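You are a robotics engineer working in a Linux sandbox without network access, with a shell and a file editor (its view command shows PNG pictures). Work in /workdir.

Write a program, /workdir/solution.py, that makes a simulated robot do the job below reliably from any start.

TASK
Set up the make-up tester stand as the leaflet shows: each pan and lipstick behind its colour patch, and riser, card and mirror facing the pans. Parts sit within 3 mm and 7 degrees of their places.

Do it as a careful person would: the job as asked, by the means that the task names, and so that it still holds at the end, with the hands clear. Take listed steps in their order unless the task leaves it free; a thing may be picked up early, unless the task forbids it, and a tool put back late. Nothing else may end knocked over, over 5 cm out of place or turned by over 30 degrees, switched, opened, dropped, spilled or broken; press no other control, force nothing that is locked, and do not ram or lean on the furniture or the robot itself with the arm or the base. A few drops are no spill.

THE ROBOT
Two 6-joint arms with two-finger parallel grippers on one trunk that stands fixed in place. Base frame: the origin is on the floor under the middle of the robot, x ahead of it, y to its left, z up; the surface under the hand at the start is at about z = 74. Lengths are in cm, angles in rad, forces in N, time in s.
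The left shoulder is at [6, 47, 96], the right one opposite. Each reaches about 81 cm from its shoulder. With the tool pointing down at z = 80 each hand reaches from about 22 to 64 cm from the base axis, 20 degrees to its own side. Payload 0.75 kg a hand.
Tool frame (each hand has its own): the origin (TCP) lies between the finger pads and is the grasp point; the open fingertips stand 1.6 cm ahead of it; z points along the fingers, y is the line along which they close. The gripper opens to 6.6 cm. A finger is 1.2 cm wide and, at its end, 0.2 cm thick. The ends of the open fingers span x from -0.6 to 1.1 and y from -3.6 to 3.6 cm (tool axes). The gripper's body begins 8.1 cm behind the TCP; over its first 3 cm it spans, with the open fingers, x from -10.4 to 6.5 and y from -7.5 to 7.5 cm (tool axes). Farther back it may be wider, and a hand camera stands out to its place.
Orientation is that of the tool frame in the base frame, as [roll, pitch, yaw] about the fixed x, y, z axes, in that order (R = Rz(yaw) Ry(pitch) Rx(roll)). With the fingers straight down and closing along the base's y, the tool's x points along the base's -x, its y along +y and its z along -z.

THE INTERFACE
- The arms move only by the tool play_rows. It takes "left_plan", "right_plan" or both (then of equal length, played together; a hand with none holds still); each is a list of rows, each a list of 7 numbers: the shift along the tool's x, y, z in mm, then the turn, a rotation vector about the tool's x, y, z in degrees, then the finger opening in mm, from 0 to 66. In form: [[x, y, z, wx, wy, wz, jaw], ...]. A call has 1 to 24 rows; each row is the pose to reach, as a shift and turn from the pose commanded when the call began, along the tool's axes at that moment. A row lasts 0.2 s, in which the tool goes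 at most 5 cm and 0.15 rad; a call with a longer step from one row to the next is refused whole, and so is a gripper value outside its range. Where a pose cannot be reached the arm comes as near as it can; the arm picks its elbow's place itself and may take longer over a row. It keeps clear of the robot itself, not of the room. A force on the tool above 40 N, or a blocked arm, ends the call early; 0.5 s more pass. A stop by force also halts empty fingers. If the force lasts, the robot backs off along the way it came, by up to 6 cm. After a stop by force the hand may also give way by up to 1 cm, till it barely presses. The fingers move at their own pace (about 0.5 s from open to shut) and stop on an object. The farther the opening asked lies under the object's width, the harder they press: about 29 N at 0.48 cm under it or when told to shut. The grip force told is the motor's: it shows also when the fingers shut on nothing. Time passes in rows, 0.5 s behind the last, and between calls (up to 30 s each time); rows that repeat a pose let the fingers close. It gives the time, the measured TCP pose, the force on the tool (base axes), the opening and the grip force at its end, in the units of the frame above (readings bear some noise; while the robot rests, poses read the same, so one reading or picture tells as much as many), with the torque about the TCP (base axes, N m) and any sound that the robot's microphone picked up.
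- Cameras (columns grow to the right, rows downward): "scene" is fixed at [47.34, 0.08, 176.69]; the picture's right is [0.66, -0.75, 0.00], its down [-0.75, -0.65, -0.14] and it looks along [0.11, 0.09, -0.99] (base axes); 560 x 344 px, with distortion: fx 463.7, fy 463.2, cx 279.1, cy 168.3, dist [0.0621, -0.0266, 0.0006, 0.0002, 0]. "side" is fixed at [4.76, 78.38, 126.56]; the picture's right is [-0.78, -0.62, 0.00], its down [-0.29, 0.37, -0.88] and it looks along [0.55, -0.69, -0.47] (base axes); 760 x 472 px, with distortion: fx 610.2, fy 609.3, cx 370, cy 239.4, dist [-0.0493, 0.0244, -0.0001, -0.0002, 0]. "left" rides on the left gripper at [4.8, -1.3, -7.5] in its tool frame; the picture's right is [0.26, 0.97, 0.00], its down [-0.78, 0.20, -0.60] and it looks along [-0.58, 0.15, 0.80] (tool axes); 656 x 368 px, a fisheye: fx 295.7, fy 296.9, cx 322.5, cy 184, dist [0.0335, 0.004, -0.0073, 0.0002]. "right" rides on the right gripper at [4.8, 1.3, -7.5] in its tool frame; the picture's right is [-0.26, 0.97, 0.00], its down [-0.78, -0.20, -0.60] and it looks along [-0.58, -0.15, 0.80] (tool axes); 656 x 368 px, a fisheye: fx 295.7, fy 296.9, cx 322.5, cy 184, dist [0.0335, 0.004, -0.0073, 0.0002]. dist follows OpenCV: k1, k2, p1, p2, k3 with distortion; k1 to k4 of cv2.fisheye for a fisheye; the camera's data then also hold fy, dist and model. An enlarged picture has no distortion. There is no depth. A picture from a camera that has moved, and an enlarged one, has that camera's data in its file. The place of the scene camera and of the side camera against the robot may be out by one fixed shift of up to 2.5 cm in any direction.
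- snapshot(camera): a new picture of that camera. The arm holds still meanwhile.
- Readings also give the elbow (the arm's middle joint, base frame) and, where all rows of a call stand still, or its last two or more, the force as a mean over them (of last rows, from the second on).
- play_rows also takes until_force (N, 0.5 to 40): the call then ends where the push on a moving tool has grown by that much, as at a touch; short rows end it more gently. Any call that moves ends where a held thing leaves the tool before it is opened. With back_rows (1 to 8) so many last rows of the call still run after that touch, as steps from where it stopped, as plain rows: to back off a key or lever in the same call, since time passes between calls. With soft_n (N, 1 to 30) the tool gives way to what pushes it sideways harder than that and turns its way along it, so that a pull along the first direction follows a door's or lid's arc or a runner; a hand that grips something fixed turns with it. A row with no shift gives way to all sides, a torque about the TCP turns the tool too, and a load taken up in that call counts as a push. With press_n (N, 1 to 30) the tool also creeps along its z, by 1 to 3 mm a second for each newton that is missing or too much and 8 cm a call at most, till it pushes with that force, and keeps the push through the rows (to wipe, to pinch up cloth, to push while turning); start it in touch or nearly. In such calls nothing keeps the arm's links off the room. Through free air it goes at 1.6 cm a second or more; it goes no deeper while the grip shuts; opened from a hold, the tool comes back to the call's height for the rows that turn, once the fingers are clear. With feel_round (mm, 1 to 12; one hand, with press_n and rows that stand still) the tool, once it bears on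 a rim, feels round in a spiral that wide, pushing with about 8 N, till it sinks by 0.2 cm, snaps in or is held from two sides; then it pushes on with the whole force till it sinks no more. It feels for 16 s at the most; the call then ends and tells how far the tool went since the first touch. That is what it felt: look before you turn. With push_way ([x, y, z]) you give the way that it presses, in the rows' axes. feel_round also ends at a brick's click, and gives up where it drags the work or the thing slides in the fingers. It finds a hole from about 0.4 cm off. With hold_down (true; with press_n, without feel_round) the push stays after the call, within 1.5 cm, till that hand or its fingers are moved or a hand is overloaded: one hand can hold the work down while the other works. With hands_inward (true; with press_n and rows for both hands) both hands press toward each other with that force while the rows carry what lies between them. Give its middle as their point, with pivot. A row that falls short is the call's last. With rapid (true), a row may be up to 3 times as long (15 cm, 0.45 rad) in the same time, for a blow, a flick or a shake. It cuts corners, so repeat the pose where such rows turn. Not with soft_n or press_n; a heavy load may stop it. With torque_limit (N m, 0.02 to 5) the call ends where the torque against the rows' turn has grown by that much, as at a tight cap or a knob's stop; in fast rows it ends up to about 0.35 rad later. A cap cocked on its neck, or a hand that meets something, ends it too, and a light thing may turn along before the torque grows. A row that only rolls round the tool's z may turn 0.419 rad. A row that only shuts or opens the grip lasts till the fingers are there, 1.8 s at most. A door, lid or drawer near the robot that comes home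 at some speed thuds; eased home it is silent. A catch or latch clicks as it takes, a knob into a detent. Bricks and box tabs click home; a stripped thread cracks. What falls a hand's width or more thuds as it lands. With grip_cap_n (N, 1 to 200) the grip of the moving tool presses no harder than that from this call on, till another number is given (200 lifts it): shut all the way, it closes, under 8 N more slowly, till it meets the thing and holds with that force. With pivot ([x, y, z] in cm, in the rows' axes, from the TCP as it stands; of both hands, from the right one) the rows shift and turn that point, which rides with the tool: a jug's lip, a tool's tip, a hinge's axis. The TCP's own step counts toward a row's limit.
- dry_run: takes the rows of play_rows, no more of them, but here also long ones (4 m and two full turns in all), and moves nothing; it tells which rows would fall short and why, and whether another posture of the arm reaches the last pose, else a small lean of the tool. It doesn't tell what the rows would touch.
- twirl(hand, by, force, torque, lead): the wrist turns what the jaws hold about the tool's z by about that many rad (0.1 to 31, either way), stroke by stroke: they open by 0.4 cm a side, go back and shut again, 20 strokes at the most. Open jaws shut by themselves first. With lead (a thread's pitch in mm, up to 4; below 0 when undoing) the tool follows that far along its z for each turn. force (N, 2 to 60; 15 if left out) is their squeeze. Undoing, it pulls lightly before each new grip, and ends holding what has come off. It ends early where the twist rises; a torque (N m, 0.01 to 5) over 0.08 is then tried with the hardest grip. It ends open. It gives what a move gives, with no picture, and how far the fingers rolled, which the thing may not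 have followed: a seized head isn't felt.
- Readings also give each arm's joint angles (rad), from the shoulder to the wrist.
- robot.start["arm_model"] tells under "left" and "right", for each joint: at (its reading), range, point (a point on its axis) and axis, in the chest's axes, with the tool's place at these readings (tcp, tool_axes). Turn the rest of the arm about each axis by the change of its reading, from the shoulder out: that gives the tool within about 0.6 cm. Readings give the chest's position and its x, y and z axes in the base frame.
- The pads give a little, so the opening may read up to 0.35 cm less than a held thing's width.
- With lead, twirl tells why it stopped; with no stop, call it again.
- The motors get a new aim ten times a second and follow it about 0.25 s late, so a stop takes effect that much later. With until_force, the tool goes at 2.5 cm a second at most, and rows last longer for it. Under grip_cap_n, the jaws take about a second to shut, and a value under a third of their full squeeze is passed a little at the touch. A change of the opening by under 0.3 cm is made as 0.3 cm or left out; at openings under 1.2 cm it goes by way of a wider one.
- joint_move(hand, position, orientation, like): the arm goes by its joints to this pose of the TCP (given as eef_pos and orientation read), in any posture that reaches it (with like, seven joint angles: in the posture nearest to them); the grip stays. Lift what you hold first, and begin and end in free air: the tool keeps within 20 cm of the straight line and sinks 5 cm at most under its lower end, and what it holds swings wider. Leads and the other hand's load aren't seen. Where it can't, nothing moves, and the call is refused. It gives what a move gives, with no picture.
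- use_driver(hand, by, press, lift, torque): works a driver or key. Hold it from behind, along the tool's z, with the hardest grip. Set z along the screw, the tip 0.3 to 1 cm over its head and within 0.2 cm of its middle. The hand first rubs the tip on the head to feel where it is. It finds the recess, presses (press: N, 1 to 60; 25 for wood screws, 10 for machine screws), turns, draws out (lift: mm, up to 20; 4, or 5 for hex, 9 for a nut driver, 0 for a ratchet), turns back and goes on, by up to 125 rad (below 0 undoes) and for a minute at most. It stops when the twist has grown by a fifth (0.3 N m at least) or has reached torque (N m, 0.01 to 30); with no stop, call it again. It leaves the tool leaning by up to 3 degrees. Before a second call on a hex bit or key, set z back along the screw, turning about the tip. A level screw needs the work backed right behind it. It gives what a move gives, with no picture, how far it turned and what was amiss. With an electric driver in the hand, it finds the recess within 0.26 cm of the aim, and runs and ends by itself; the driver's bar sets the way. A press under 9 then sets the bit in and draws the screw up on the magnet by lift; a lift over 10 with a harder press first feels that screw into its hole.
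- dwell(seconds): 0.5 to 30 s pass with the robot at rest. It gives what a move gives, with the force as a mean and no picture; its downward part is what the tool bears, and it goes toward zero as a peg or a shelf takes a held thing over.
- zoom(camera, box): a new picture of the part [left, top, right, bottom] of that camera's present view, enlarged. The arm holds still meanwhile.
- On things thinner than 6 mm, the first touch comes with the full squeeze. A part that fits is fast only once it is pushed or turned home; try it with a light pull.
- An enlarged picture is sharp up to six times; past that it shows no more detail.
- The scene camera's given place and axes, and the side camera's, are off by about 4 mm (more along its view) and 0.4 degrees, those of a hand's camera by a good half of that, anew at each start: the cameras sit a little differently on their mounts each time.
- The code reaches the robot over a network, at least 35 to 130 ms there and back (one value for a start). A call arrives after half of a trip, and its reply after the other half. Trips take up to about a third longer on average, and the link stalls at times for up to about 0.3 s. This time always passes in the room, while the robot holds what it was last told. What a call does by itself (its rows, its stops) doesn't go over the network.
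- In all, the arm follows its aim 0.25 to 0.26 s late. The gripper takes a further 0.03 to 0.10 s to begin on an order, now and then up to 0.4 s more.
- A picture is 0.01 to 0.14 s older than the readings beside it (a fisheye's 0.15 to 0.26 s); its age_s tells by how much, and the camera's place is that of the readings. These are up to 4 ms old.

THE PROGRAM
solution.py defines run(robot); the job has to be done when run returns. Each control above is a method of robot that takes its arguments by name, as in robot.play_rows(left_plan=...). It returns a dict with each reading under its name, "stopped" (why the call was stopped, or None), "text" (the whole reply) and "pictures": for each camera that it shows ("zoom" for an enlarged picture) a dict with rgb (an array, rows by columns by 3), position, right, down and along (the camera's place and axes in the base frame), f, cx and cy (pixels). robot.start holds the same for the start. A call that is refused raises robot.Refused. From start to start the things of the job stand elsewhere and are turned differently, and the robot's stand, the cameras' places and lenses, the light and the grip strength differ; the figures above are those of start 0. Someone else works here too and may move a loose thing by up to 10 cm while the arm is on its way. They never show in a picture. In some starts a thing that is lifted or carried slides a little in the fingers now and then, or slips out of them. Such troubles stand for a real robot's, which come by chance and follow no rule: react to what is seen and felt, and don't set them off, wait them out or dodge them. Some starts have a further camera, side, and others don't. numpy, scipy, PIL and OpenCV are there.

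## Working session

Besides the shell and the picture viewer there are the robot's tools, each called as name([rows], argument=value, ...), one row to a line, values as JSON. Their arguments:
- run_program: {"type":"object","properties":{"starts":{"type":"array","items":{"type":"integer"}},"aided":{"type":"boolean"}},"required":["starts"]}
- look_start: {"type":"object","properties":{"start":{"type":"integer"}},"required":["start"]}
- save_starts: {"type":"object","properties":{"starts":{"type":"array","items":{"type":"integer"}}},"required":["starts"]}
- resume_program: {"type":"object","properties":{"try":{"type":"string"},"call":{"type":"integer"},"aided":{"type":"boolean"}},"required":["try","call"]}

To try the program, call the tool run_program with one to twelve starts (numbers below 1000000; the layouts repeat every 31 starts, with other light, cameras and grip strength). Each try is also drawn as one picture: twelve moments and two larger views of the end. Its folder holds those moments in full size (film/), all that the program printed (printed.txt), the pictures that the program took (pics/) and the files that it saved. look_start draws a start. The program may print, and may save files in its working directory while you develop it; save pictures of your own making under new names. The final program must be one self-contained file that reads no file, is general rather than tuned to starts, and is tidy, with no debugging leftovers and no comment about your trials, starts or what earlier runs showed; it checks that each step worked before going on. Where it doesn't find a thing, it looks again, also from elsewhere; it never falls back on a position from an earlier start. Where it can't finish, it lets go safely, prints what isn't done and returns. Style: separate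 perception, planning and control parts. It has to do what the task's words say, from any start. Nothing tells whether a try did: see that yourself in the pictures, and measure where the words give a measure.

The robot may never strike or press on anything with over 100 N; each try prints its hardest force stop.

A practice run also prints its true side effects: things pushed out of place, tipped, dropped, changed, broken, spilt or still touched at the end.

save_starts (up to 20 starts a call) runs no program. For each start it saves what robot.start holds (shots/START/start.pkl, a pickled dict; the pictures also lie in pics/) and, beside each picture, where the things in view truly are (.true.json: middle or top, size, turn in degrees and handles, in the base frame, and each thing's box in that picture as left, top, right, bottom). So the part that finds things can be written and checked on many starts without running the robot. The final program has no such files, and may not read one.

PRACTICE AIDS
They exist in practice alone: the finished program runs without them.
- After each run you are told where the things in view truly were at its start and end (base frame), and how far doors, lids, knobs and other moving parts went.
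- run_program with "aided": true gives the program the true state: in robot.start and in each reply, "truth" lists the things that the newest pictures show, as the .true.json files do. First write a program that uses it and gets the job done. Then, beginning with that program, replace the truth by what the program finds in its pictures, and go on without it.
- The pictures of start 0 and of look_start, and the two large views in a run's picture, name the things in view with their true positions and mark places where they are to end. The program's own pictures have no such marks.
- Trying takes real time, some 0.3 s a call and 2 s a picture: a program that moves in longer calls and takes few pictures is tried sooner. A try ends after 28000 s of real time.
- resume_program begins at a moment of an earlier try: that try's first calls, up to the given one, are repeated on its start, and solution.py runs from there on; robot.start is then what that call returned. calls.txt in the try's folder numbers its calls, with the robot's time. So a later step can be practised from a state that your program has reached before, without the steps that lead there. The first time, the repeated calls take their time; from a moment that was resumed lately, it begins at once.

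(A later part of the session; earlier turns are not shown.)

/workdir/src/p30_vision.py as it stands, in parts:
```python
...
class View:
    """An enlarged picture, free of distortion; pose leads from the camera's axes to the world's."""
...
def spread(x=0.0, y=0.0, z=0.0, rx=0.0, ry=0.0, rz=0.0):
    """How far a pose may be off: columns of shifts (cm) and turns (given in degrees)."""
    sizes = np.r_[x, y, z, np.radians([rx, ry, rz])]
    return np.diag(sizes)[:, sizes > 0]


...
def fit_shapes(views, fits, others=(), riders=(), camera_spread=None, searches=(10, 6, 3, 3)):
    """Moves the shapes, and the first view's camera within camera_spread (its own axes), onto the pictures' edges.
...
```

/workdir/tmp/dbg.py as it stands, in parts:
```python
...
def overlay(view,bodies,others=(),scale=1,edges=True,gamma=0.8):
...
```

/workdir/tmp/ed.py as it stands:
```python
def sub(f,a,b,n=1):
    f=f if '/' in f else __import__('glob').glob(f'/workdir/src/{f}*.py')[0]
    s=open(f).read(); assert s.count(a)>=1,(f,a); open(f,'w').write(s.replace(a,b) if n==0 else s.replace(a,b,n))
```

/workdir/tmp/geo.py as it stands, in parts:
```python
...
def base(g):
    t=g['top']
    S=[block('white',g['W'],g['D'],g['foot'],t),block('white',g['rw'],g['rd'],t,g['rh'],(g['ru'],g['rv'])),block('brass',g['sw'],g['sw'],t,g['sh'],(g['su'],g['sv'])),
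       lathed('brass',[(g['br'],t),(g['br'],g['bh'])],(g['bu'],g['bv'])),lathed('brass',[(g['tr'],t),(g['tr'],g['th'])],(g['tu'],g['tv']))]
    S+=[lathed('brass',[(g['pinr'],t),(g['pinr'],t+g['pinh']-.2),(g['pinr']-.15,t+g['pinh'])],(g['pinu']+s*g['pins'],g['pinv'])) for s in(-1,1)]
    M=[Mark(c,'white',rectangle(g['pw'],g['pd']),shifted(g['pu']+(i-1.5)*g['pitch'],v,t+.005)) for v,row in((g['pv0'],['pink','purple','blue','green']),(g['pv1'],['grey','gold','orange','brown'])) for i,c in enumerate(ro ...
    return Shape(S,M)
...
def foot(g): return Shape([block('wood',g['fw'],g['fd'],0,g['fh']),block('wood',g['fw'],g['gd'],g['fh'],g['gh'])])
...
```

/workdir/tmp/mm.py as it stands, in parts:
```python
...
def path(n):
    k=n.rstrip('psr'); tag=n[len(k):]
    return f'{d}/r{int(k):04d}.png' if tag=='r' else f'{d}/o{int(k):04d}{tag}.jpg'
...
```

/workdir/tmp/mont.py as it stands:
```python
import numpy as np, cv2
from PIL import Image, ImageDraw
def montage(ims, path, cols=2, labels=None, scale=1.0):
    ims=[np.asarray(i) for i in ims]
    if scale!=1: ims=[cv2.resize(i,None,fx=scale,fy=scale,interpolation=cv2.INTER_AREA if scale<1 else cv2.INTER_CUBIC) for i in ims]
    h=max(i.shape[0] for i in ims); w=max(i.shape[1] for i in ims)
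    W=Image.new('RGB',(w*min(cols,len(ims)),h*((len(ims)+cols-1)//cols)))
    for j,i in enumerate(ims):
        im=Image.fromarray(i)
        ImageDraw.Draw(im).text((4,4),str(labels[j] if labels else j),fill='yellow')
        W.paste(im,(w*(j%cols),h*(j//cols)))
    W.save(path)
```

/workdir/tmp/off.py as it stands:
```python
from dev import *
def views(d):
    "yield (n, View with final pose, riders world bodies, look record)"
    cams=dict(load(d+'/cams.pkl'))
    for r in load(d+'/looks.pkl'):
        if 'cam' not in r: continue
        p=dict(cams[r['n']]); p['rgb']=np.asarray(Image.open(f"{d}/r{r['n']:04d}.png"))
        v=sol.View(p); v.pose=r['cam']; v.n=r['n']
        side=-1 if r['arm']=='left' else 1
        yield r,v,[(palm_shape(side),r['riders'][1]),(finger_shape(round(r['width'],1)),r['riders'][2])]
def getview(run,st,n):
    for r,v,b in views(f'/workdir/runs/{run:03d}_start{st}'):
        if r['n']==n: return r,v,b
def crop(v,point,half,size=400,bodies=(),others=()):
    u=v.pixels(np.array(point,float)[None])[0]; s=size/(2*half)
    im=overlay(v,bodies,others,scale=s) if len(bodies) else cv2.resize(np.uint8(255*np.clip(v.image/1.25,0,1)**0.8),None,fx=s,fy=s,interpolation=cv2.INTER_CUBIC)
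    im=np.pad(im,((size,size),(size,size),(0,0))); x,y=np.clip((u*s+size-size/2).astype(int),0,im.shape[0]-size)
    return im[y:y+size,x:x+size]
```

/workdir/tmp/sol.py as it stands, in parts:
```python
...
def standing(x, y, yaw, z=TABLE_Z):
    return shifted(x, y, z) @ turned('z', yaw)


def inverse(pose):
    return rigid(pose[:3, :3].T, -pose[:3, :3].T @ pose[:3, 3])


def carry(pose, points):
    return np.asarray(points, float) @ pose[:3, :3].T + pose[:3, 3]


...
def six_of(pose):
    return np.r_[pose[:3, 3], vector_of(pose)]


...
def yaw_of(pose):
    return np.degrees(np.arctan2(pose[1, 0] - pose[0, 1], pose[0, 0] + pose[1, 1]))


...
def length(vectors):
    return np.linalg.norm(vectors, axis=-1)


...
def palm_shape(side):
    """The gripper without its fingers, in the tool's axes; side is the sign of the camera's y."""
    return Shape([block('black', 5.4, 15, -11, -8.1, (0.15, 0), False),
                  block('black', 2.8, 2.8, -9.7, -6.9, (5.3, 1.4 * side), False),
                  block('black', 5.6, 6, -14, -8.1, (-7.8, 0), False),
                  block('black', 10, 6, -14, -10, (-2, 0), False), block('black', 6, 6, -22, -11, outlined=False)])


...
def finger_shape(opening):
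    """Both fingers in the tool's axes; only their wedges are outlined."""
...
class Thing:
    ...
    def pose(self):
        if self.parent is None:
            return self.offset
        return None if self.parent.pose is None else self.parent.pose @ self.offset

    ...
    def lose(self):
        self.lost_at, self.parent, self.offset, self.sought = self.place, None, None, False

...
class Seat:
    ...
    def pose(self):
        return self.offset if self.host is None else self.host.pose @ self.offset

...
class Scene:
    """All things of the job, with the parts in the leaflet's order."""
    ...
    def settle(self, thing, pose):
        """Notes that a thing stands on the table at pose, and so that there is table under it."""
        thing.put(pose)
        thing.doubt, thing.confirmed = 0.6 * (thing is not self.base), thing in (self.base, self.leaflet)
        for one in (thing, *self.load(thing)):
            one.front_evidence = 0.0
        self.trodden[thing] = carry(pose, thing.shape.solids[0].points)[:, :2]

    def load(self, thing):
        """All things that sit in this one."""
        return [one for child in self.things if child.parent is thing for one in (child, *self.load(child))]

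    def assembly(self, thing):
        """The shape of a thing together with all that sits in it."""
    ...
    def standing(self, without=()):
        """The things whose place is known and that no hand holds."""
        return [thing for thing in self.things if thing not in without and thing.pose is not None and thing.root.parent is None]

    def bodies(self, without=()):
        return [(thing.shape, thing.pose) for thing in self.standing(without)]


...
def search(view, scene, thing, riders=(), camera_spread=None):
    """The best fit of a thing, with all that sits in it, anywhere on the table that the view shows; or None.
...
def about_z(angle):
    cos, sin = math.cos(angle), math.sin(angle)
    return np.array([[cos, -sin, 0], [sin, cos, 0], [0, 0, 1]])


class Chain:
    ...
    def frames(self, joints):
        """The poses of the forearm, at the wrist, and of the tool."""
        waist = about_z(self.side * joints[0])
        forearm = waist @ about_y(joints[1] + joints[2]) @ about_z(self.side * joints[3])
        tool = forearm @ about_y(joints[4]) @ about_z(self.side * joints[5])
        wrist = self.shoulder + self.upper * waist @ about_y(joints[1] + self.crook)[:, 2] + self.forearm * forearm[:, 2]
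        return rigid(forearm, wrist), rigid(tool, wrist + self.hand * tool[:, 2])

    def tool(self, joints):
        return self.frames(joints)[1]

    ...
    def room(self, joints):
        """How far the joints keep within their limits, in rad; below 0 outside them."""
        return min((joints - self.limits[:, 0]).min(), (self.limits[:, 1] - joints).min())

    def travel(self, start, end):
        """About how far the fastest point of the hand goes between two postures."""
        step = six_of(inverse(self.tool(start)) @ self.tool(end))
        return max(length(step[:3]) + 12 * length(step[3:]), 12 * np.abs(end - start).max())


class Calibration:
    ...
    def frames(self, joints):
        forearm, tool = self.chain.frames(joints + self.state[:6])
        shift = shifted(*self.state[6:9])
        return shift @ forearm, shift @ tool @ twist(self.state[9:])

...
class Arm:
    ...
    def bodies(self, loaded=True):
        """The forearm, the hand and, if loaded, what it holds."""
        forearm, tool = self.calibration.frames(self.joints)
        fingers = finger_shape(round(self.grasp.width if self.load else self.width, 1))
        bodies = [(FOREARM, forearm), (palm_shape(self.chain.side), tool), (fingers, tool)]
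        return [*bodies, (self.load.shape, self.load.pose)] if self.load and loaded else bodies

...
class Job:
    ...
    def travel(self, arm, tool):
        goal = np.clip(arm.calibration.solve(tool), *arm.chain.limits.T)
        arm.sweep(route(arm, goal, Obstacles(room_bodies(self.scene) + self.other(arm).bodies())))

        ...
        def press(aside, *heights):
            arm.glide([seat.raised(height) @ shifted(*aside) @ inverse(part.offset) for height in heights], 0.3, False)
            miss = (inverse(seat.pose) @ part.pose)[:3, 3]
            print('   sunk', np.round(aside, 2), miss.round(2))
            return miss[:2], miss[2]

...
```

```bash
cd /workdir; cat runs/019_start25/log.txt | cut -c1-250 | head -20; for s in 2 3; do echo "--- $s"; sed -n '/== card/,/== purple/p' runs/019_start$s/log.txt | cut -c1-200 | head -32; done
```

```text
  look 9 l 0.12cm 0.3d base:0.8/1.0/682 0.2s
  found 9 blueP(34.6,25.6,94) purpleP(61.6,38.4,16) brownP(42.4,29.8,27) orangeP(48.1,32.0,43) goldP(54.9,30.4,-14) riser(35.0,8.3,90) orangeL(35.6,-7.0,93) roseL(36.2,-15.1,32) redL(41.7,-5.2,12) 8.2s
Stopped: the base was not found.
Not in place: green pan, blue pan, purple pan, pink pan, brown pan, orange pan, gold pan, grey pan, riser, card, purple lipstick, orange lipstick, rose lipstick, red lipstick, mirror, big brush, slim brush.
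--- 2
== card call 239
card cost 4.78 [('right', 15, 35), ('left', 45, 0.0)] 3 0
  look 243 r 0.07cm 0.1d  0.2s
  found 243 foot(69.8,-16.5,-81) 1.4s
  look 245 r 0.04cm 0.1d  0.1s
  look 247 r 0.02cm 0.1d  0.1s
Trouble: the fingers missed the card.
  look 256 r 0.18cm 0.7d base:0.9/1.0/81 foot:0.1/0.8/147 card:0.0/0.3/385 0.4s
  look 259 l 0.07cm 0.3d base:0.9/0.8/230 foot:0.1/0.7/155 card:0.0/0.4/400 0.5s
  look 262 r 0.02cm 0.1d base:0.9/1.0/114 card:0.0/0.2/407 slim brush:0.2/0.4/99 0.4s
  look 265 l 0.06cm 0.2d card:0.1/0.5/432 0.5s
card cost 6.4 [('right', 0, 42), ('left', 60, 0.0)] 3 0
  look 269 r 0.06cm 0.1d card:0.0/0.2/455 0.1s
  found 269  1.4s
Trouble: the card is not where it was.
  look 271 r 0.10cm 0.2d base:0.9/0.9/127 slim brush:0.3/0.5/156 0.2s
  found 271  1.1s
  look 273 r 0.21cm 0.5d  0.3s
  found 273  0.7s
  look 276 l 0.10cm 0.5d base:0.8/0.9/503 0.6s
  found 276  0.9s
  look 279 r 0.15cm 0.3d base:0.8/0.8/613 mirror:0.4/0.5/282 1.3s
  found 279  1.3s
  look 281 r 0.11cm 0.2d base:0.8/0.9/443 0.9s
  found 281  1.3s
  look 284 l 0.15cm 0.1d base:0.8/0.9/692 0.9s
  found 284  1.0s
  look 287 r 0.10cm 0.2d base:0.8/0.9/352 mirror:0.4/0.3/277 0.9s
  found 287  0.9s
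  look 290 l 0.09cm 0.2d base:0.8/0.9/463 0.6s
  found 290  1.0s
  look 293 r 0.03cm 0.2d base:0.8/0.9/552 mirror:0.4/0.6/283 1.0s
--- 3
== card call 286
card cost 1.29 [('right', 30, 0.0), ('left', 30, 0.0)] 3 0
  look 290 r 0.28cm 0.4d base:0.7/0.9/262 card:0.1/0.1/38 mirror:0.6/0.1/109 0.6s
  found 290  1.8s
Trouble: the card is not where it was.
  look 293 r 0.22cm 0.1d base:0.9/0.9/233 0.6s
  found 293  1.5s
  look 295 r 0.03cm 0.0d  0.9s
  found 295  1.4s
  look 298 l 0.15cm 0.1d base:0.8/0.9/560 1.1s
  found 298  0.9s
  look 301 r 0.09cm 0.3d base:0.9/1.0/227 1.5s
  found 301  1.7s
  look 303 r 0.12cm 0.2d base:0.9/0.9/383 1.0s
  found 303  1.6s
  look 306 l 0.06cm 0.1d base:0.7/0.9/572 slim brush:0.4/0.4/100 1.0s
  found 306  1.4s
  look 309 r 0.06cm 0.1d base:0.9/0.9/232 0.8s
  found 309  1.7s
  look 312 l 0.08cm 0.2d base:0.7/0.8/452 0.8s
  found 312  1.1s
  look 315 r 0.05cm 0.1d base:0.8/0.9/312 1.1s
  found 315  1.3s
  look 318 l 0.06cm 0.2d base:0.9/0.9/467 0.6s
  found 318  0.8s
  look 321 r 0.07cm 0.2d base:0.9/0.9/580 1.0s
  found 321  1.5s
  look 323 r 0.06cm 0.1d  0.8s
  found 323  1.8s
  look 326 l 0.13cm 0.1d base:0.8/0.9/354 0.6s
  found 326  0.8s
  look 329 r 0.08cm 0.2d base:1.0/0.8/286 0.7s
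```

```bash
cd /workdir && for s in 4 7 22; do echo "--- $s"; sed -n '/== card/,/== purple/p' runs/019_start$s/log.txt | grep -v "^  look" | cut -c1-120; done; grep -h -A3 "sunk" runs/019_start{4,7}/log.txt | grep -B6 "left mirror" | head -0; for s in 2 3 4 7 22; do sed -n '/== mirror/,/== big/p' runs/019_start$s/log.txt | grep "sunk\|left" | cut -c1-70 | tr '\n' ' '; echo; done
```

```text
--- 4
== card call 232
card cost 3.57 [('right', 60, 0.0), ('left', 45, 0.0)] 3 3
  part [245] 0.81/0.96/57 [-0.15 -0.03 -0.07] [-0.4  0.8 -0. ]
  part [247] 0.95/0.78/84 [ 0.12 -0.05  0.21] [-0.3  0.1 -0.3]
  part [249] 0.99/0.77/93 [-0.07 -0.01  0.01] [-0.   0.2  0. ]
  part [251] 0.72/0.78/76 [0.11 0.03 0.21] [-0.4  0.9  0.2]
  part [259, 260] 0.53/0.87/493 [ 0.15 -0.11 -0.61] [-0.3 -2.3 -0. ]
Trouble: the card has slid in the fingers.
card cost 1.32 [('left', 43, 0.0), ('left', 43, 0.0)] 2 3
  part [262, 263] 0.64/0.87/470 [-0.04  0.05  0.  ] [0.2 0.6 0. ]
  part [267, 268] 0.72/0.83/340 [-0.07  0.05 -0.08] [ 0.4  0.3 -0. ]
   miss [-0.13  0.11  0.8 ] [0.5 0.2 0. ]
  part [273, 274] 0.67/0.85/490 [ 0.01 -0.09 -0.03] [-0.5 -0.1  0.1]
   miss [-0.06 -0.03  1.36] [-0.3 -0.   0.1]
   sunk [0 0] [-0.09  0.06  0.49]
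   sunk [-0.05  0.04] [-0.11  0.11 -0.02]
  part [277, 278] 0.70/0.82/322 [-0.02  0.01  0.08] [ 0.   0.2 -0. ]
   seen [-0.12  0.11  0.05] [0.1 0.1 0. ]
  part [281, 282] 0.59/0.77/301 [-0.05  0.07  0.04] [ 2.5 -2.6 -0.1]
   left card [-0.05  0.07  0.04] [ 2.5 -2.6 -0.1] 0.59 0.77
== purple lipstick call 282
--- 7
== card call 260
card cost 1.14 [('right', 30, 0.0), ('left', 30, 0.0)] 3 0
  part [271] 0.94/0.99/51 [ 0.37 -0.04 -0.22] [-0.1 -1.7  0.4]
  part [274] 0.91/1.00/53 [-0.17 -0.11 -0.18] [ 0.  -0.1 -0.2]
  part [276] 0.89/0.96/57 [ 0.24 -0.14 -0.16] [-0.2  0.8 -0.1]
  part [285, 286] 0.69/0.97/429 [-0.03  0.06  0.8 ] [ 0.2  1.4 -0. ]
Trouble: the card has slid in the fingers.
card cost 0.04 [('left', 32, 0.0), ('left', 32, 0.0)] 2 0
  part [288, 289] 0.71/0.96/437 [ 0.02 -0.04  0.02] [-0.2 -0.1  0.1]
  part [293, 294] 0.69/0.96/443 [ 0.01 -0.01 -0.02] [-0. -0.  0.]
   miss [ 0.04 -0.01  1.35] [-0.1 -0.2  0.2]
   sunk [0 0] [ 0.01 -0.01  0.47]
   sunk [ 0. -0.] [0.01 0.04 0.08]
  part [297, 298] 0.77/0.94/282 [-0.02  0.01  0.03] [ 0.   0.1 -0. ]
   seen [-0.03  0.09  0.12] [ 0.1  0.  -0.1]
  part [301, 302] 0.66/0.93/243 [-0.02  0.07  0.09] [-0.2 -0.6 -0.2]
   left card [-0.02  0.07  0.09] [-0.2 -0.6 -0.2] 0.66 0.93
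== purple lipstick call 302
--- 22
== card call 229
card cost 6.75 [('right', 0, 35), ('left', 45, 0.0)] 3 3
Trouble: the fingers missed the card.
card cost 6.71 [('right', 0, 35), ('left', 45, 0.0)] 3 3
  part [259] 0.91/0.99/34 [ 0.07 -0.01 -0.14] [-0.2 -0.2 -0.1]
  part [262] 0.69/1.00/45 [0.   0.33 0.16] [ 0.   0.9 -0.5]
  part [264] 0.79/0.99/43 [ 0.18  0.02 -0.03] [ 0.  -0.4  0. ]
  part [266] 0.72/0.99/36 [0.07 0.08 0.  ] [ 0.4 -0.3  0.1]
  part [275, 276] 0.67/0.95/452 [-0.12 -0.04 -0.36] [-0.1  0.  -0. ]
  part [280, 281] 0.62/0.94/456 [-0.08  0.09  0.03] [0.4 0.3 0. ]
   miss [-0.08  0.03  1.43] [0.1 0.6 0. ]
   sunk [0 0] [-0.06  0.09  0.48]
   sunk [-0.04  0.06] [-0.02  0.15  0.07]
  part [284, 285] 0.81/0.89/285 [ 0.02 -0.02  0.04] [-0.  -0.1 -0.1]
   seen [-0.02  0.13  0.1 ] [-0.  -0.3 -0.1]
  part [288, 289] 0.76/0.91/268 [-0.01  0.11  0.1 ] [ 3.  -0.4 -0.2]
   left card [-0.01  0.11  0.1 ] [ 3.  -0.4 -0.2] 0.76 0.91
== purple lipstick call 289
mirror cost 1.07 [('right', 49, 0.0), ('left', 45, 0.0)] 3 0    sunk [0 0] [0.06 0.08 1.49]    sunk [-0.1  -0.11] [0.05 0.09 1.52]    sunk [-0.3  -0.34] [-0.1  -0.18  1.27]    sunk [-0.06 -0.11] [-0.01  0.01  0.09]    sunk [-0.01  0.01] [ 0.1   0.19 -0.08]    sunk [-0.01  0.01] [ 0.48  0.32 -0.11]    sunk [-0.01  0.01] [ 0.18 -0.09 -0.01]    left mirror [ 0.11 -0.04 -0.01] [-0.2 -1.3 -0.2] 0.65 0.88 
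mirror cost 1.75 [('right', 49, 0.0), ('left', 45, 0.0)] 3 0 mirror cost 0.55 [('left', 43, 0.0), ('left', 43, 0.0)] 2 0    sunk [0 0] [0.1  0.27 2.03]    sunk [-0.13 -0.31] [-0.07 -0.06  1.44]    sunk [-0.04 -0.04] [0.2  0.29 1.53]    sunk [0.2  0.29] [0.68 0.61 1.55]    sunk [0.2  0.29] [1.13 0.63 1.51]    sunk [0.2  0.29] [1.01 0.27 1.44]    sunk [0 0] [ 0.01 -0.    1.19]    sunk [ 0.01 -0.  ] [ 0.03  0.   -0.06]    sunk [0.03 0.  ] [ 0.05  0.04 -0.07]    sunk [0.03 0.  ] [ 0.35  0.2  -0.09]    sunk [0.03 0.  ] [ 0.23 -0.15  0.04]    left mirror [ 0.09 -0.03 -0.01] [-0.4 -1.8  0.1] 0.69 0.94 
mirror cost 2.65 [('right', 45, 0.0), ('left', 63, 0.0)] 3 0    sunk [0 0] [0.05 0.01 1.26]    sunk [0.03 0.  ] [0.03 0.03 0.06]    sunk [0.03 0.03] [0.11 0.16 0.05]    sunk [0.03 0.03] [0.14 0.46 0.02]    sunk [0.03 0.03] [-0.05  0.19  0.11]    left mirror [-0.05 -0.01  0.04] [-1.7  0.4  0.1] 0.67 0.89 
mirror cost 1.36 [('right', 56, 0.0), ('left', 30, 0.0)] 3 0    sunk [0 0] [-0.01 -0.05  1.05]    sunk [-0.01 -0.03] [-0.02 -0.01  0.11]    sunk [-0.02 -0.01] [ 0.09  0.14 -0.13]    sunk [-0.02 -0.01] [ 0.26  0.28 -0.17]    sunk [-0.02 -0.01] [0.23 0.1  0.45]    left mirror [-0.01  0.03 -0.16] [-0.2 -1.6 -0.1] 0.59 0.88 
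mirror cost 3.0 [('right', 45, 0.0), ('left', 63, 0.0)] 3 0    sunk [0 0] [0.22 0.14 1.67]    sunk [-0.25 -0.18] [ 0.   -0.02  1.21]    sunk [ 0.   -0.01] [0.08 0.03 0.01]    sunk [0.08 0.03] [0.17 0.32 0.  ]    sunk [0.08 0.03] [ 0.17  0.41 -0.01]    sunk [0.08 0.03] [ 0.06  0.28 -0.  ]    left mirror [ 0.01 -0.02  0.04] [-1.4  1.6 -0.6] 0.84 0.91 
```

```bash
cd /workdir && python3 - <<'EOF'
import sys; sys.path.insert(0,'tmp')
from ed import sub
sub('p70',"""        if part.name == 'mirror':
            press(place, -0.6), press(place, -1.2), press(place, 0.1)
""","")
EOF
ls runs/019_start25/r*.png; cat > tmp/ov.py <<'EOF'
"ov.py RUN START n n n : overlays of the align fits (n with r = raw balanced)"
import sys; sys.path.insert(0,'/workdir/tmp')
from off import *
from mont import *
S={t.name:t for t in Scene().things}; ims=[]; labels=[]; run=int(sys.argv[1]); st=sys.argv[2]; cache={}
for a in sys.argv[3:]:
    if a.startswith('s'): st=a[1:]; continue
    d=f'/workdir/runs/{run:03d}_start{st}'; n=int(a.rstrip('r')); labels.append(f'{st}:{n}')
    if st not in cache: cache[st]=dict(load(d+'/cams.pkl')),{r['n']:r for r in load(d+'/looks.pkl') if 'cam' in r}
    cams,looks=cache[st]; p=dict(cams[n]); p['rgb']=np.asarray(Image.open(f"{d}/r{n:04d}.png")); v=sol.View(p)
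    if n in looks and not a.endswith('r'):
        r=looks[n]; v.pose=r['cam']; b=[(palm_shape(-1 if r['arm']=='left' else 1),r['riders'][1]),(finger_shape(round(r['width'],1)),r['riders'][2])]
        im=overlay(v,[(S[k].shape,f[0]) for k,f in r['fits'].items()],[TABLE,*b])
    else: im=overlay(v,[],[])
    ims.append(cv2.resize(im,(656,656)) if im.shape[:2]!=(656,656) else im)
montage(ims,'/workdir/tmp/m.png',cols=3 if len(ims)!=4 else 2,labels=labels,scale=0.65 if len(ims)>2 else 1)
EOF
python3 tmp/ov.py 19 25 13 15 17 s3 290 293 295
```

```text
runs/019_start25/r0001.png
runs/019_start25/r0002.png
runs/019_start25/r0006.png
runs/019_start25/r0009.png
runs/019_start25/r0013.png
runs/019_start25/r0015.png
runs/019_start25/r0017.png
```

View /workdir/tmp/m.png

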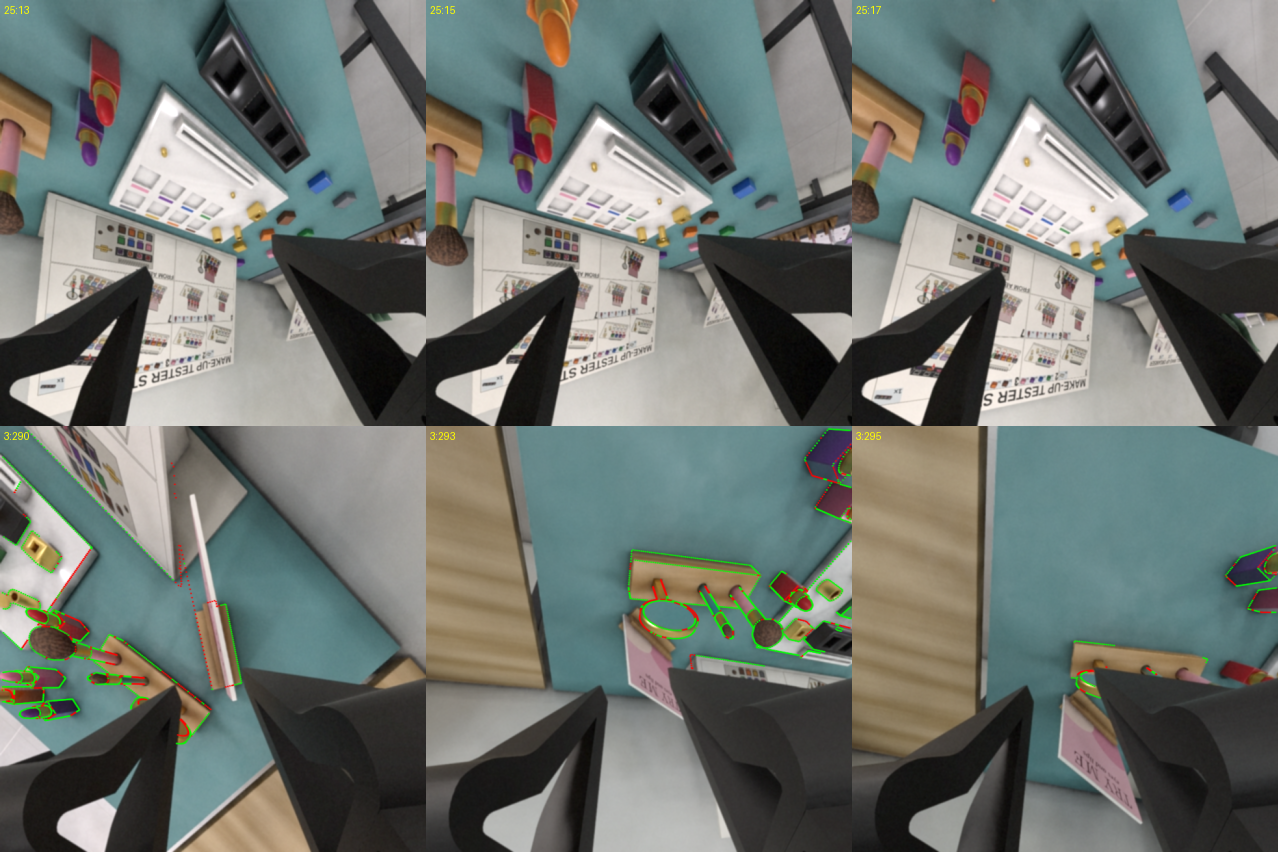

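```bash
cd /workdir && cat >> tmp/off.py <<'EOF'
def rawview(run,st,n):
    d=f'/workdir/runs/{run:03d}_start{st}'; p=dict(dict(load(d+'/cams.pkl'))[n]); p['rgb']=np.asarray(Image.open(f"{d}/r{n:04d}.png")); v=sol.View(p); v.n=n
    return v
def jobat(run,st,n):
    import glob
    fs=sorted(glob.glob(f'/workdir/runs/{run:03d}_start{st}/job*.pkl'),key=lambda f:int(f.split('job')[-1][:-4]))
    return pickle.load(open([f for f in fs if int(f.split('job')[-1][:-4])<=n][-1],'rb'))
def loud():
    old=sol.fit_shapes
    def f(views,fits,*a,**k):
        p=fits[0].pose; r=old(views,fits,*a,**k); x=fits[0]
        print(f'   try ({p[0,3]:.1f},{p[1,3]:.1f},{yaw_of(p):.0f}) -> ({x.pose[0,3]:.1f},{x.pose[1,3]:.1f},{yaw_of(x.pose):.0f}) seen {x.seen} share {x.share:.2f} shown {x.shown:.2f} fill {x.fill:.2f}'); return r
    sol.fit_shapes=f
EOF
cat > tmp/t.py <<'EOF'
import sys; sys.path.insert(0,'/workdir/tmp')
from off import *
loud()
sc=Scene(); v=rawview(19,25,13)
r=getview(19,25,9)[0]; print('base at',r['fits']['base'][0][:3,3],yaw_of(r['fits']['base'][0]))
for t in sc.things:
    if t.name=='base': sc.settle(t,r['fits']['base'][0])
play=spread(1.8,1.8,1.2,3,3,3)
f=sol.search(v,sc,sc.base,[],play); print(f is not None)
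print('start 3')
job=jobat(19,3,290); sc=job.scene; foot=sc.things[3]; print(foot.pose[:3,3],yaw_of(foot.pose),foot.confirmed); foot.lose()
for n in (293,295):
    r,v,b=getview(19,3,n); print(n); f=sol.search(v,sc,foot,[(s,inverse(v.pose)@p) for s,p in b]); print(f is not None)
EOF
python3 tmp/t.py; grep -n "foot\|card" runs/019_start3/log.txt | head -8 | cut -c1-220; cat shots/3/*scene*.true.json 2>/dev/null | head -0
```

```text
base at [47.54 11.53 74.  ] 91.91468218628023
   try (48.0,11.0,90) -> (48.4,11.3,89) seen 915 share 0.35 shown 1.00 fill 0.91
   try (46.0,7.0,112) -> (46.6,7.6,110) seen 880 share 0.08 shown 1.00 fill 0.64
   try (47.0,6.0,180) -> (48.2,7.0,-179) seen 890 share 0.20 shown 1.00 fill 0.57
   try (46.0,7.0,142) -> (45.6,6.8,139) seen 880 share 0.05 shown 1.00 fill 0.58
   try (45.0,11.0,82) -> (44.4,11.7,74) seen 762 share 0.19 shown 1.00 fill 0.75
   try (48.0,7.0,-90) -> (48.2,7.0,-88) seen 912 share 0.33 shown 1.00 fill 0.66
   try (44.0,6.0,180) -> (43.6,5.5,-176) seen 711 share 0.14 shown 0.97 fill 0.56
   try (48.0,14.0,75) -> (48.5,14.6,81) seen 783 share 0.17 shown 1.00 fill 0.88
   try (48.0,8.0,82) -> (48.4,8.1,91) seen 877 share 0.27 shown 1.00 fill 0.87
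   try (44.0,9.0,128) -> (44.1,8.9,124) seen 880 share 0.04 shown 1.00 fill 0.63
   try (50.0,6.0,172) -> (50.1,6.4,176) seen 891 share 0.12 shown 1.00 fill 0.63
   try (44.0,5.0,135) -> (43.7,4.9,133) seen 878 share 0.03 shown 1.00 fill 0.48
   try (47.0,11.0,-83) -> (48.5,11.6,-87) seen 977 share 0.41 shown 1.00 fill 0.64
   try (43.0,9.0,90) -> (43.0,8.1,88) seen 679 share 0.09 shown 1.00 fill 0.49
   try (48.0,17.0,90) -> (49.0,18.3,93) seen 927 share 0.17 shown 1.00 fill 0.66
   try (48.2,18.2,-87) -> (47.9,17.4,-88) seen 941 share 0.23 shown 1.00 fill 0.43
   try (48.3,16.0,-87) -> (48.3,16.3,-89) seen 937 share 0.24 shown 1.00 fill 0.42
   try (48.4,13.8,-87) -> (48.2,13.3,-88) seen 955 share 0.28 shown 1.00 fill 0.51
   try (48.6,9.4,-87) -> (48.5,10.2,-91) seen 940 share 0.35 shown 1.00 fill 0.65
   try (48.7,7.2,-87) -> (48.5,7.1,-88) seen 912 share 0.33 shown 1.00 fill 0.66
   try (48.8,5.0,-87) -> (48.6,4.6,-88) seen 905 share 0.31 shown 1.00 fill 0.60
False
start 3
[ 65.47 -15.28  74.  ] -122.11053178447422 True
293
   try (64.0,-18.0,-120) -> (65.9,-15.9,-120) seen 467 share 0.44 shown 0.90 fill 0.92
   try (72.0,-33.0,172) -> (71.9,-33.9,172) seen 239 share 0.09 shown 0.97 fill 0.43
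   try (77.0,-20.0,172) -> (75.5,-19.5,164) seen 301 share 0.11 shown 0.88 fill 0.50
   try (66.0,-16.0,-128) -> (65.9,-15.8,-120) seen 467 share 0.45 shown 0.90 fill 0.93
   try (76.0,-32.0,90) -> (75.7,-31.4,86) seen 229 share 0.01 shown 0.88 fill 0.67
   try (77.0,-20.0,-150) -> (77.7,-21.2,-150) seen 516 share 0.01 shown 0.69 fill 0.23
   try (68.1,-12.0,-120) -> (67.2,-14.1,-124) seen 424 share 0.30 shown 0.73 fill 0.85
   try (67.4,-13.3,-120) -> (65.9,-15.8,-120) seen 468 share 0.45 shown 0.90 fill 0.93
   try (66.6,-14.6,-120) -> (65.9,-15.8,-120) seen 467 share 0.45 shown 0.90 fill 0.93
   try (65.1,-17.1,-120) -> (65.9,-15.9,-120) seen 467 share 0.43 shown 0.90 fill 0.92
   try (64.4,-18.4,-120) -> (65.9,-15.9,-120) seen 467 share 0.45 shown 0.90 fill 0.93
   try (63.7,-19.6,-120) -> (65.6,-16.6,-124) seen 502 share 0.37 shown 1.00 fill 0.90
False
295
   try (79.0,-18.0,-112) -> (80.1,-17.6,-101) seen 422 share 0.19 shown 0.93 fill 0.30
   try (78.0,-21.0,-158) -> (78.2,-21.2,-157) seen 430 share 0.03 shown 0.95 fill 0.27
   try (78.0,-19.0,-142) -> (77.8,-18.8,-128) seen 507 share 0.05 shown 0.97 fill 0.26
   try (76.0,-21.0,-165) -> (76.0,-21.4,-162) seen 427 share 0.03 shown 0.98 fill 0.23
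   try (79.0,-16.0,90) -> (79.9,-16.0,90) seen 217 share 0.04 shown 0.91 fill 0.60
   try (77.0,-21.0,165) -> (76.5,-20.7,160) seen 286 share 0.10 shown 0.91 fill 0.50
False
22:  found 39 foot(65.6,-15.3,-121) 5.4s
75:  look 117 l 0.02cm 0.1d base:0.4/0.9/403 blueP:0.4/0.6/66 card:0.1/0.2/425 1.2s
211:== card call 286
212:card cost 1.29 [('right', 30, 0.0), ('left', 30, 0.0)] 3 0
213:  look 290 r 0.28cm 0.4d base:0.7/0.9/262 card:0.1/0.1/38 mirror:0.6/0.1/109 0.6s
215:Trouble: the card is not where it was.
248:Trouble: the card or its place was not found.
249:Trouble: the card or its place was not found.
```

```bash
cd /workdir && cat > tmp/t.py <<'EOF'
import sys; sys.path.insert(0,'/workdir/tmp')
from off import *
from mont import *
sc=Scene(); v=rawview(19,25,13); play=spread(1.8,1.8,1.2,3,3,3); start=v.pose
f=Fit(sc.base.shape,standing(48,11,90),spread(1.5,1.5,rz=15)); ims=[]
for i in range(3):
    fit_shapes([v],[f],[TABLE],[],play,(24,14,8,4,3)); print(f.share,six_of(inverse(start)@v.pose).round(3),f.pose[:3,3])
    if i==0: ims.append(crop(v,f.pose[:3,3],170,620,[(f.shape,f.pose)],[TABLE]))
job=jobat(19,3,290); sc=job.scene; foot=sc.things[3]
r,v,b=getview(19,3,293); sh=sc.assembly(foot); f=Fit(sh,standing(65.9,-15.8,-120),spread(1.5,1.5,rz=15))
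oth=[TABLE,*b,*sc.bodies([foot,*sc.load(foot)])]
fit_shapes([v],[f],oth); ims.append(crop(v,f.pose[:3,3]+(0,0,5),110,620,[(f.shape,f.pose)],oth))
montage(ims,'tmp/m.png',cols=2,labels=list('ab'),scale=1)
EOF
python3 tmp/t.py
```

```text
0.34972677595628415 [ 0.09 -0.24 -0.28 -0.03  0.01  0.01] [48.38 11.28 74.  ]
0.6520811099252934 [ 0.71 -0.41 -0.66 -0.04  0.02 -0.04] [49.11 11.35 74.  ]
0.6538871139510117 [ 0.71 -0.42 -0.66 -0.04  0.02 -0.04] [49.12 11.35 74.  ]
```

View /workdir/tmp/m.png

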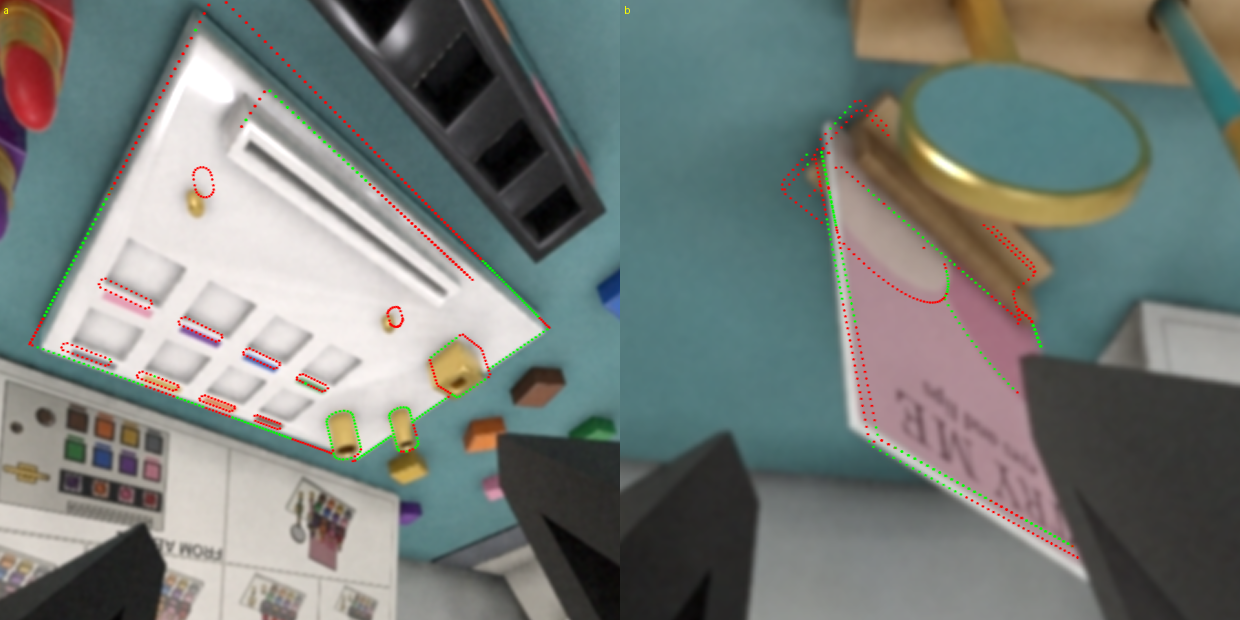

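```bash
cd /workdir && python3 - <<'EOF'
import sys; sys.path.insert(0,'/workdir/tmp')
from off import *
for st,a,b in ((2,240,256),(22,230,260)):
    job=jobat(19,st,a); arm=job.arms[1]; print(st,[ (t.name,t.pose[:3,3].round(1),round(yaw_of(t.pose))) for t in job.scene.things if t.name in('foot','card')])
    for m in load(f'runs/019_start{st}/moves.pkl'):
        if a<=m['n']<=b and m['arm']=='right':
            arm.calibration.state=m['state']; e=arm.calibration.frames(m['end'])[1]; g=arm.calibration.frames(m['goal'])[1]; d=six_of(inverse(g)@e)
            print(m['n'],carry(e,FINGERTIP).round(1),'err',d[:3].round(2),np.degrees(d[3:]).round(1),'w',m['width'],'room',round(arm.chain.room(m['goal']),2))
EOF
grep -n "^24[6-9]\|^25[0-2]" runs/019_start2/calls.txt | cut -c1-200; ls runs/019_start2/film; python3 tmp/ov.py 19 2 243 247 256 s22 235 237 249 2>&1 | tail -3; ls runs/019_start22/r02[345]*
```

```text
2 [('foot', array([ 69.8, -16.4,  74. ]), -82), ('card', array([ 69.6, -16.4,  75. ]), -80)]
241 [ 67.6 -22.5  90.1] err [-0.13 -0.55  0.71] [1.  0.2 0.1] w 3.3 room 0.39
244 [ 67.7 -23.   89.9] err [-0.33 -0.6   0.82] [0.7 0.  0.2] w 3.3 room 0.39
246 [ 69.4 -21.7  88.1] err [ 0.01 -0.05  0.05] [0.1 0.1 0.1] w 2.3 room 0.28
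248 [ 71.1 -21.   87.5] err [ 0.07  1.06 -0.89] [-1.4  0.1  0.2] w 2.37 room 0.18
249 [ 71.2 -20.9  87.4] err [ 0.06  1.05 -0.78] [-1.7  0.4 -0.1] w 2.44 room 0.18
250 [ 71.1 -21.   87.4] err [ 0.08  0.91 -0.78] [-1.6  0.2 -0.3] w 2.5 room 0.18
251 [ 66.4 -21.5  87.7] err [ 0.45  0.81 -1.23] [-1.4  0.5  0.1] w 2.37 room 0.22
254 [ 63.4 -23.1  89.5] err [-0.59 -1.93  2.98] [ 4.4 -0.6  0.2] w 2.3 room 0.39
255 [ 56.3 -24.1  95.3] err [-0.13  0.09 -0.15] [ 0.4 -0.3 -0.6] w 2.3 room 0.64
22 [('foot', array([ 70.9, -17. ,  74. ]), -61), ('card', array([ 71. , -17.1,  75. ]), -60)]
231 [ 69.4 -20.7  90.1] err [ 0.27 -0.7   0.78] [0.8 0.8 0.2] w 3.3 room 0.3
234 [ 69.5 -20.5  90.1] err [ 0.01 -0.65  0.89] [1.  0.2 0.2] w 3.3 room 0.31
236 [ 69.6 -20.5  90.9] err [-0.04 -0.19  0.31] [ 0.3 -0.   0. ] w 3.3 room 0.31
238 [ 71.4 -19.4  88.6] err [ 0.02  0.24 -0.12] [-0.4  0.   0.2] w 2.3 room 0.19
240 [ 72.6 -18.7  87.5] err [ 0.03  0.81 -0.88] [-1.2 -0.2 -0. ] w 2.35 room 0.08
241 [ 72.7 -18.7  87.4] err [ 0.01  0.83 -0.79] [-1.3  0.2  0.3] w 2.38 room 0.08
242 [ 72.8 -18.7  87.3] err [ 0.01  0.83 -0.7 ] [-1.5 -0.1  0. ] w 2.42 room 0.08
243 [ 68.8 -20.9  87.6] err [-0.02  0.81 -1.03] [-1.5 -0.1  0.1] w 2.38 room 0.08
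246 [ 66.4 -22.2  89.7] err [ 0.11 -1.75  2.98] [ 4.3  0.5 -0.2] w 2.3 room 0.16
247 [ 69.6 -20.5  91.3] err [-0.06 -0.   -0.02] [0.5 0.  0. ] w 3.3 room 0.3
249 [ 71.6 -19.5  87.2] err [-0.1  -0.66  0.92] [ 1.1 -0.1 -0.1] w 2.3 room 0.12
250 [ 71.7 -19.3  88.9] err [ 0.02  0.34 -0.45] [-0.4 -0.2 -0.1] w 2.3 room 0.12
252 [ 72.8 -18.7  85.9] err [-0.03 -0.11  0.31] [0.4 0.  0.1] w 2.3 room -0.05
253 [ 72.7 -18.7  86.5] err [ 0.01  0.08 -0.19] [-0.1  0.   0.2] w 2.3 room -0.05
254 [ 68.7 -21.   85.7] err [ 0.05 -0.25  0.64] [ 0.6 -0.1 -0.4] w 2.3 room -0.16
256 [ 67.7 -21.4  89.4] err [ 0.14  0.04 -0.39] [0.  0.2 0. ] w 0.17 room -0.05
257 [ 40.8  -3.3 102.8] err [ 0.1   0.2  -0.52] [-0.4 -0.3 -0.2] w 0.17 room 0.69
246:246 527.1 s play_rows
247:247 527.2 s zoom
248:248 529.2 s play_rows
249:249 530.8 s play_rows
250:250 532.4 s play_rows
251:251 536.4 s play_rows
252:252 537.8 s play_rows
00_0s.png
01_46s.png
02_120s.png
03_155s.png
04_200s.png
05_289s.png
06_364s.png
07_501s.png
08_627s.png
09_778s.png
10_1065s.png
11_1135s.png
    cams,looks=cache[st]; p=dict(cams[n]); p['rgb']=np.asarray(Image.open(f"{d}/r{n:04d}.png")); v=sol.View(p)
                                 ~~~~^^^
KeyError: 249
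runs/019_start22/r0233.png
runs/019_start22/r0235.png
runs/019_start22/r0237.png
runs/019_start22/r0239.png
runs/019_start22/r0248.png
runs/019_start22/r0251.png
runs/019_start22/r0259.png
```

```bash
cd /workdir && cat > tmp/ctl.py <<'EOF'
import sys; sys.path.insert(0,'/workdir/tmp')
from off import *
import glob
R=[]
for d in sorted(glob.glob('/workdir/runs/%03d_start*'%int(sys.argv[1]))):
    fs=glob.glob(d+'/job*.pkl')
    if not fs: continue
    job=pickle.load(open(fs[0],'rb')); ch={a.name:a.chain for a in job.arms}; prev={}
    for m in load(d+'/moves.pkl'):
        c=ch[m['arm']]; m['c']=c; m['d']=d; m['trav']=c.travel(m['start'],m['goal']); m['short']=m['goal']-m['end']
        m['err']=carry(c.tool(m['end']),FINGERTIP)-carry(c.tool(m['goal']),FINGERTIP); m['prev']=prev.get(m['arm']); prev[m['arm']]=m
        R.append(m)
def torques(c,q):
    f,t=c.frames(q); w=f[:3,3]; el=w-c.forearm*f[:3,2]; out=about_z(c.side*q[0])[:,0]
    ax5=f[:3,1]; ax4=f[:3,2]; lever=np.cross(t[:3,2],(0,0,-1))
    return np.array([(el-c.shoulder)@out,(w-el)@out,20*t[:3,2]@out,20*lever@ax4,20*lever@ax5])
if __name__=='__main__':
  for lo,hi in ((0,1),(1,3),(3,8),(8,20),(20,200)):
    S=[m for m in R if m['free'] and lo<=m['trav']<hi]; e=np.array([m['err'] for m in S]); L=length(e)
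    print(lo,hi,len(S),'xy',np.percentile(length(e[:,:2]),(50,90,99)).round(2),'z',np.percentile(abs(e[:,2]),(50,90,99)).round(2),'all max',np.sort(L)[-4:].round(2))
  S=[m for m in R if m['free'] and m['trav']>8 and m['prev'] and m['prev']['free'] and length(m['err'])<2.5]
  for j in range(6):
    T=[m for m in S if m['ways'][j]!=0]
    X=np.array([np.r_[torques(m['c'],m['goal'])-torques(m['c'],m['start']),10*(m['ways'][j]*torques(m['c'],m['goal'])[:2].sum()-m['before'][j]*torques(m['c'],m['start'])[:2].sum())/50,10*(m['ways'][j]-m['before'][j])] for m in T]); y=np.array([m['short'][j] for m in T])*1000
    b=np.linalg.lstsq(X,y,rcond=None)[0]; print(j,len(T),y.std().round(1),(y-X@b).std().round(1),b.round(3))
  for d in sorted({m['d'] for m in R}):
    for a in ('left','right'): print(d[-7:],a,(1000*np.mean([m['slack'] for m in R if m['d']==d and m['arm']==a][-30:],0)).round(1))
EOF
python3 tmp/ctl.py 19
```

```text
0 1 312 xy [0.08 0.16 0.25] z [0.08 0.25 0.56] all max [0.56 0.57 0.73 0.73]
1 3 297 xy [0.1  0.21 0.48] z [0.09 0.58 1.2 ] all max [1.28 1.34 1.42 1.56]
3 8 217 xy [0.11 0.24 0.46] z [0.13 0.4  1.48] all max [1.34 1.56 3.52 3.64]
8 20 59 xy [0.13 0.22 0.35] z [0.21 0.45 0.72] all max [0.67 0.71 0.72 0.78]
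20 200 335 xy [0.15 0.31 0.55] z [0.32 0.92 1.3 ] all max [1.4  1.47 1.52 1.73]
0 383 4.2 4.1 [-0.01  0.03  0.07 -0.02  0.03 -0.22  0.21]
1 384 11.4 6.4 [-0.48 -0.28 -0.11  0.05  0.16  0.9  -0.67]
2 384 6.8 6.5 [-0.01 -0.48  0.24 -0.1   0.04  0.07 -0.06]
3 383 10.7 9.1 [-0.25  0.77 -0.64  0.06  0.11 -0.13  0.13]
4 383 5.7 5.3 [ 0.06  0.11 -0.23  0.05 -0.18  0.1  -0.12]
5 383 8.5 7.9 [ 0.04 -0.23  0.2   0.02 -0.12 -0.62  0.55]
_start2 left [ 1.9 19.5  6.6  3.   3.7  3.5]
_start2 right [ 2.7 21.4  6.9  2.9  2.9  3.2]
start22 left [ 1.9 19.9  5.3  3.5  3.5  1.8]
start22 right [ 2.  21.1  7.3  2.3  3.1  2.3]
_start3 left [ 2.2 16.9  4.5  2.5  3.   1.7]
_start3 right [ 2.1 20.   6.5  2.3  4.   2.7]
_start4 left [ 1.9 20.8  5.7  2.9  2.5  2.2]
_start4 right [ 2.3 22.9  7.2  2.9  3.4  2.9]
_start7 left [ 2.5 19.5  6.5  2.   2.6  2.6]
_start7 right [ 2.5 19.2  5.2  3.7  3.   3.7]
```

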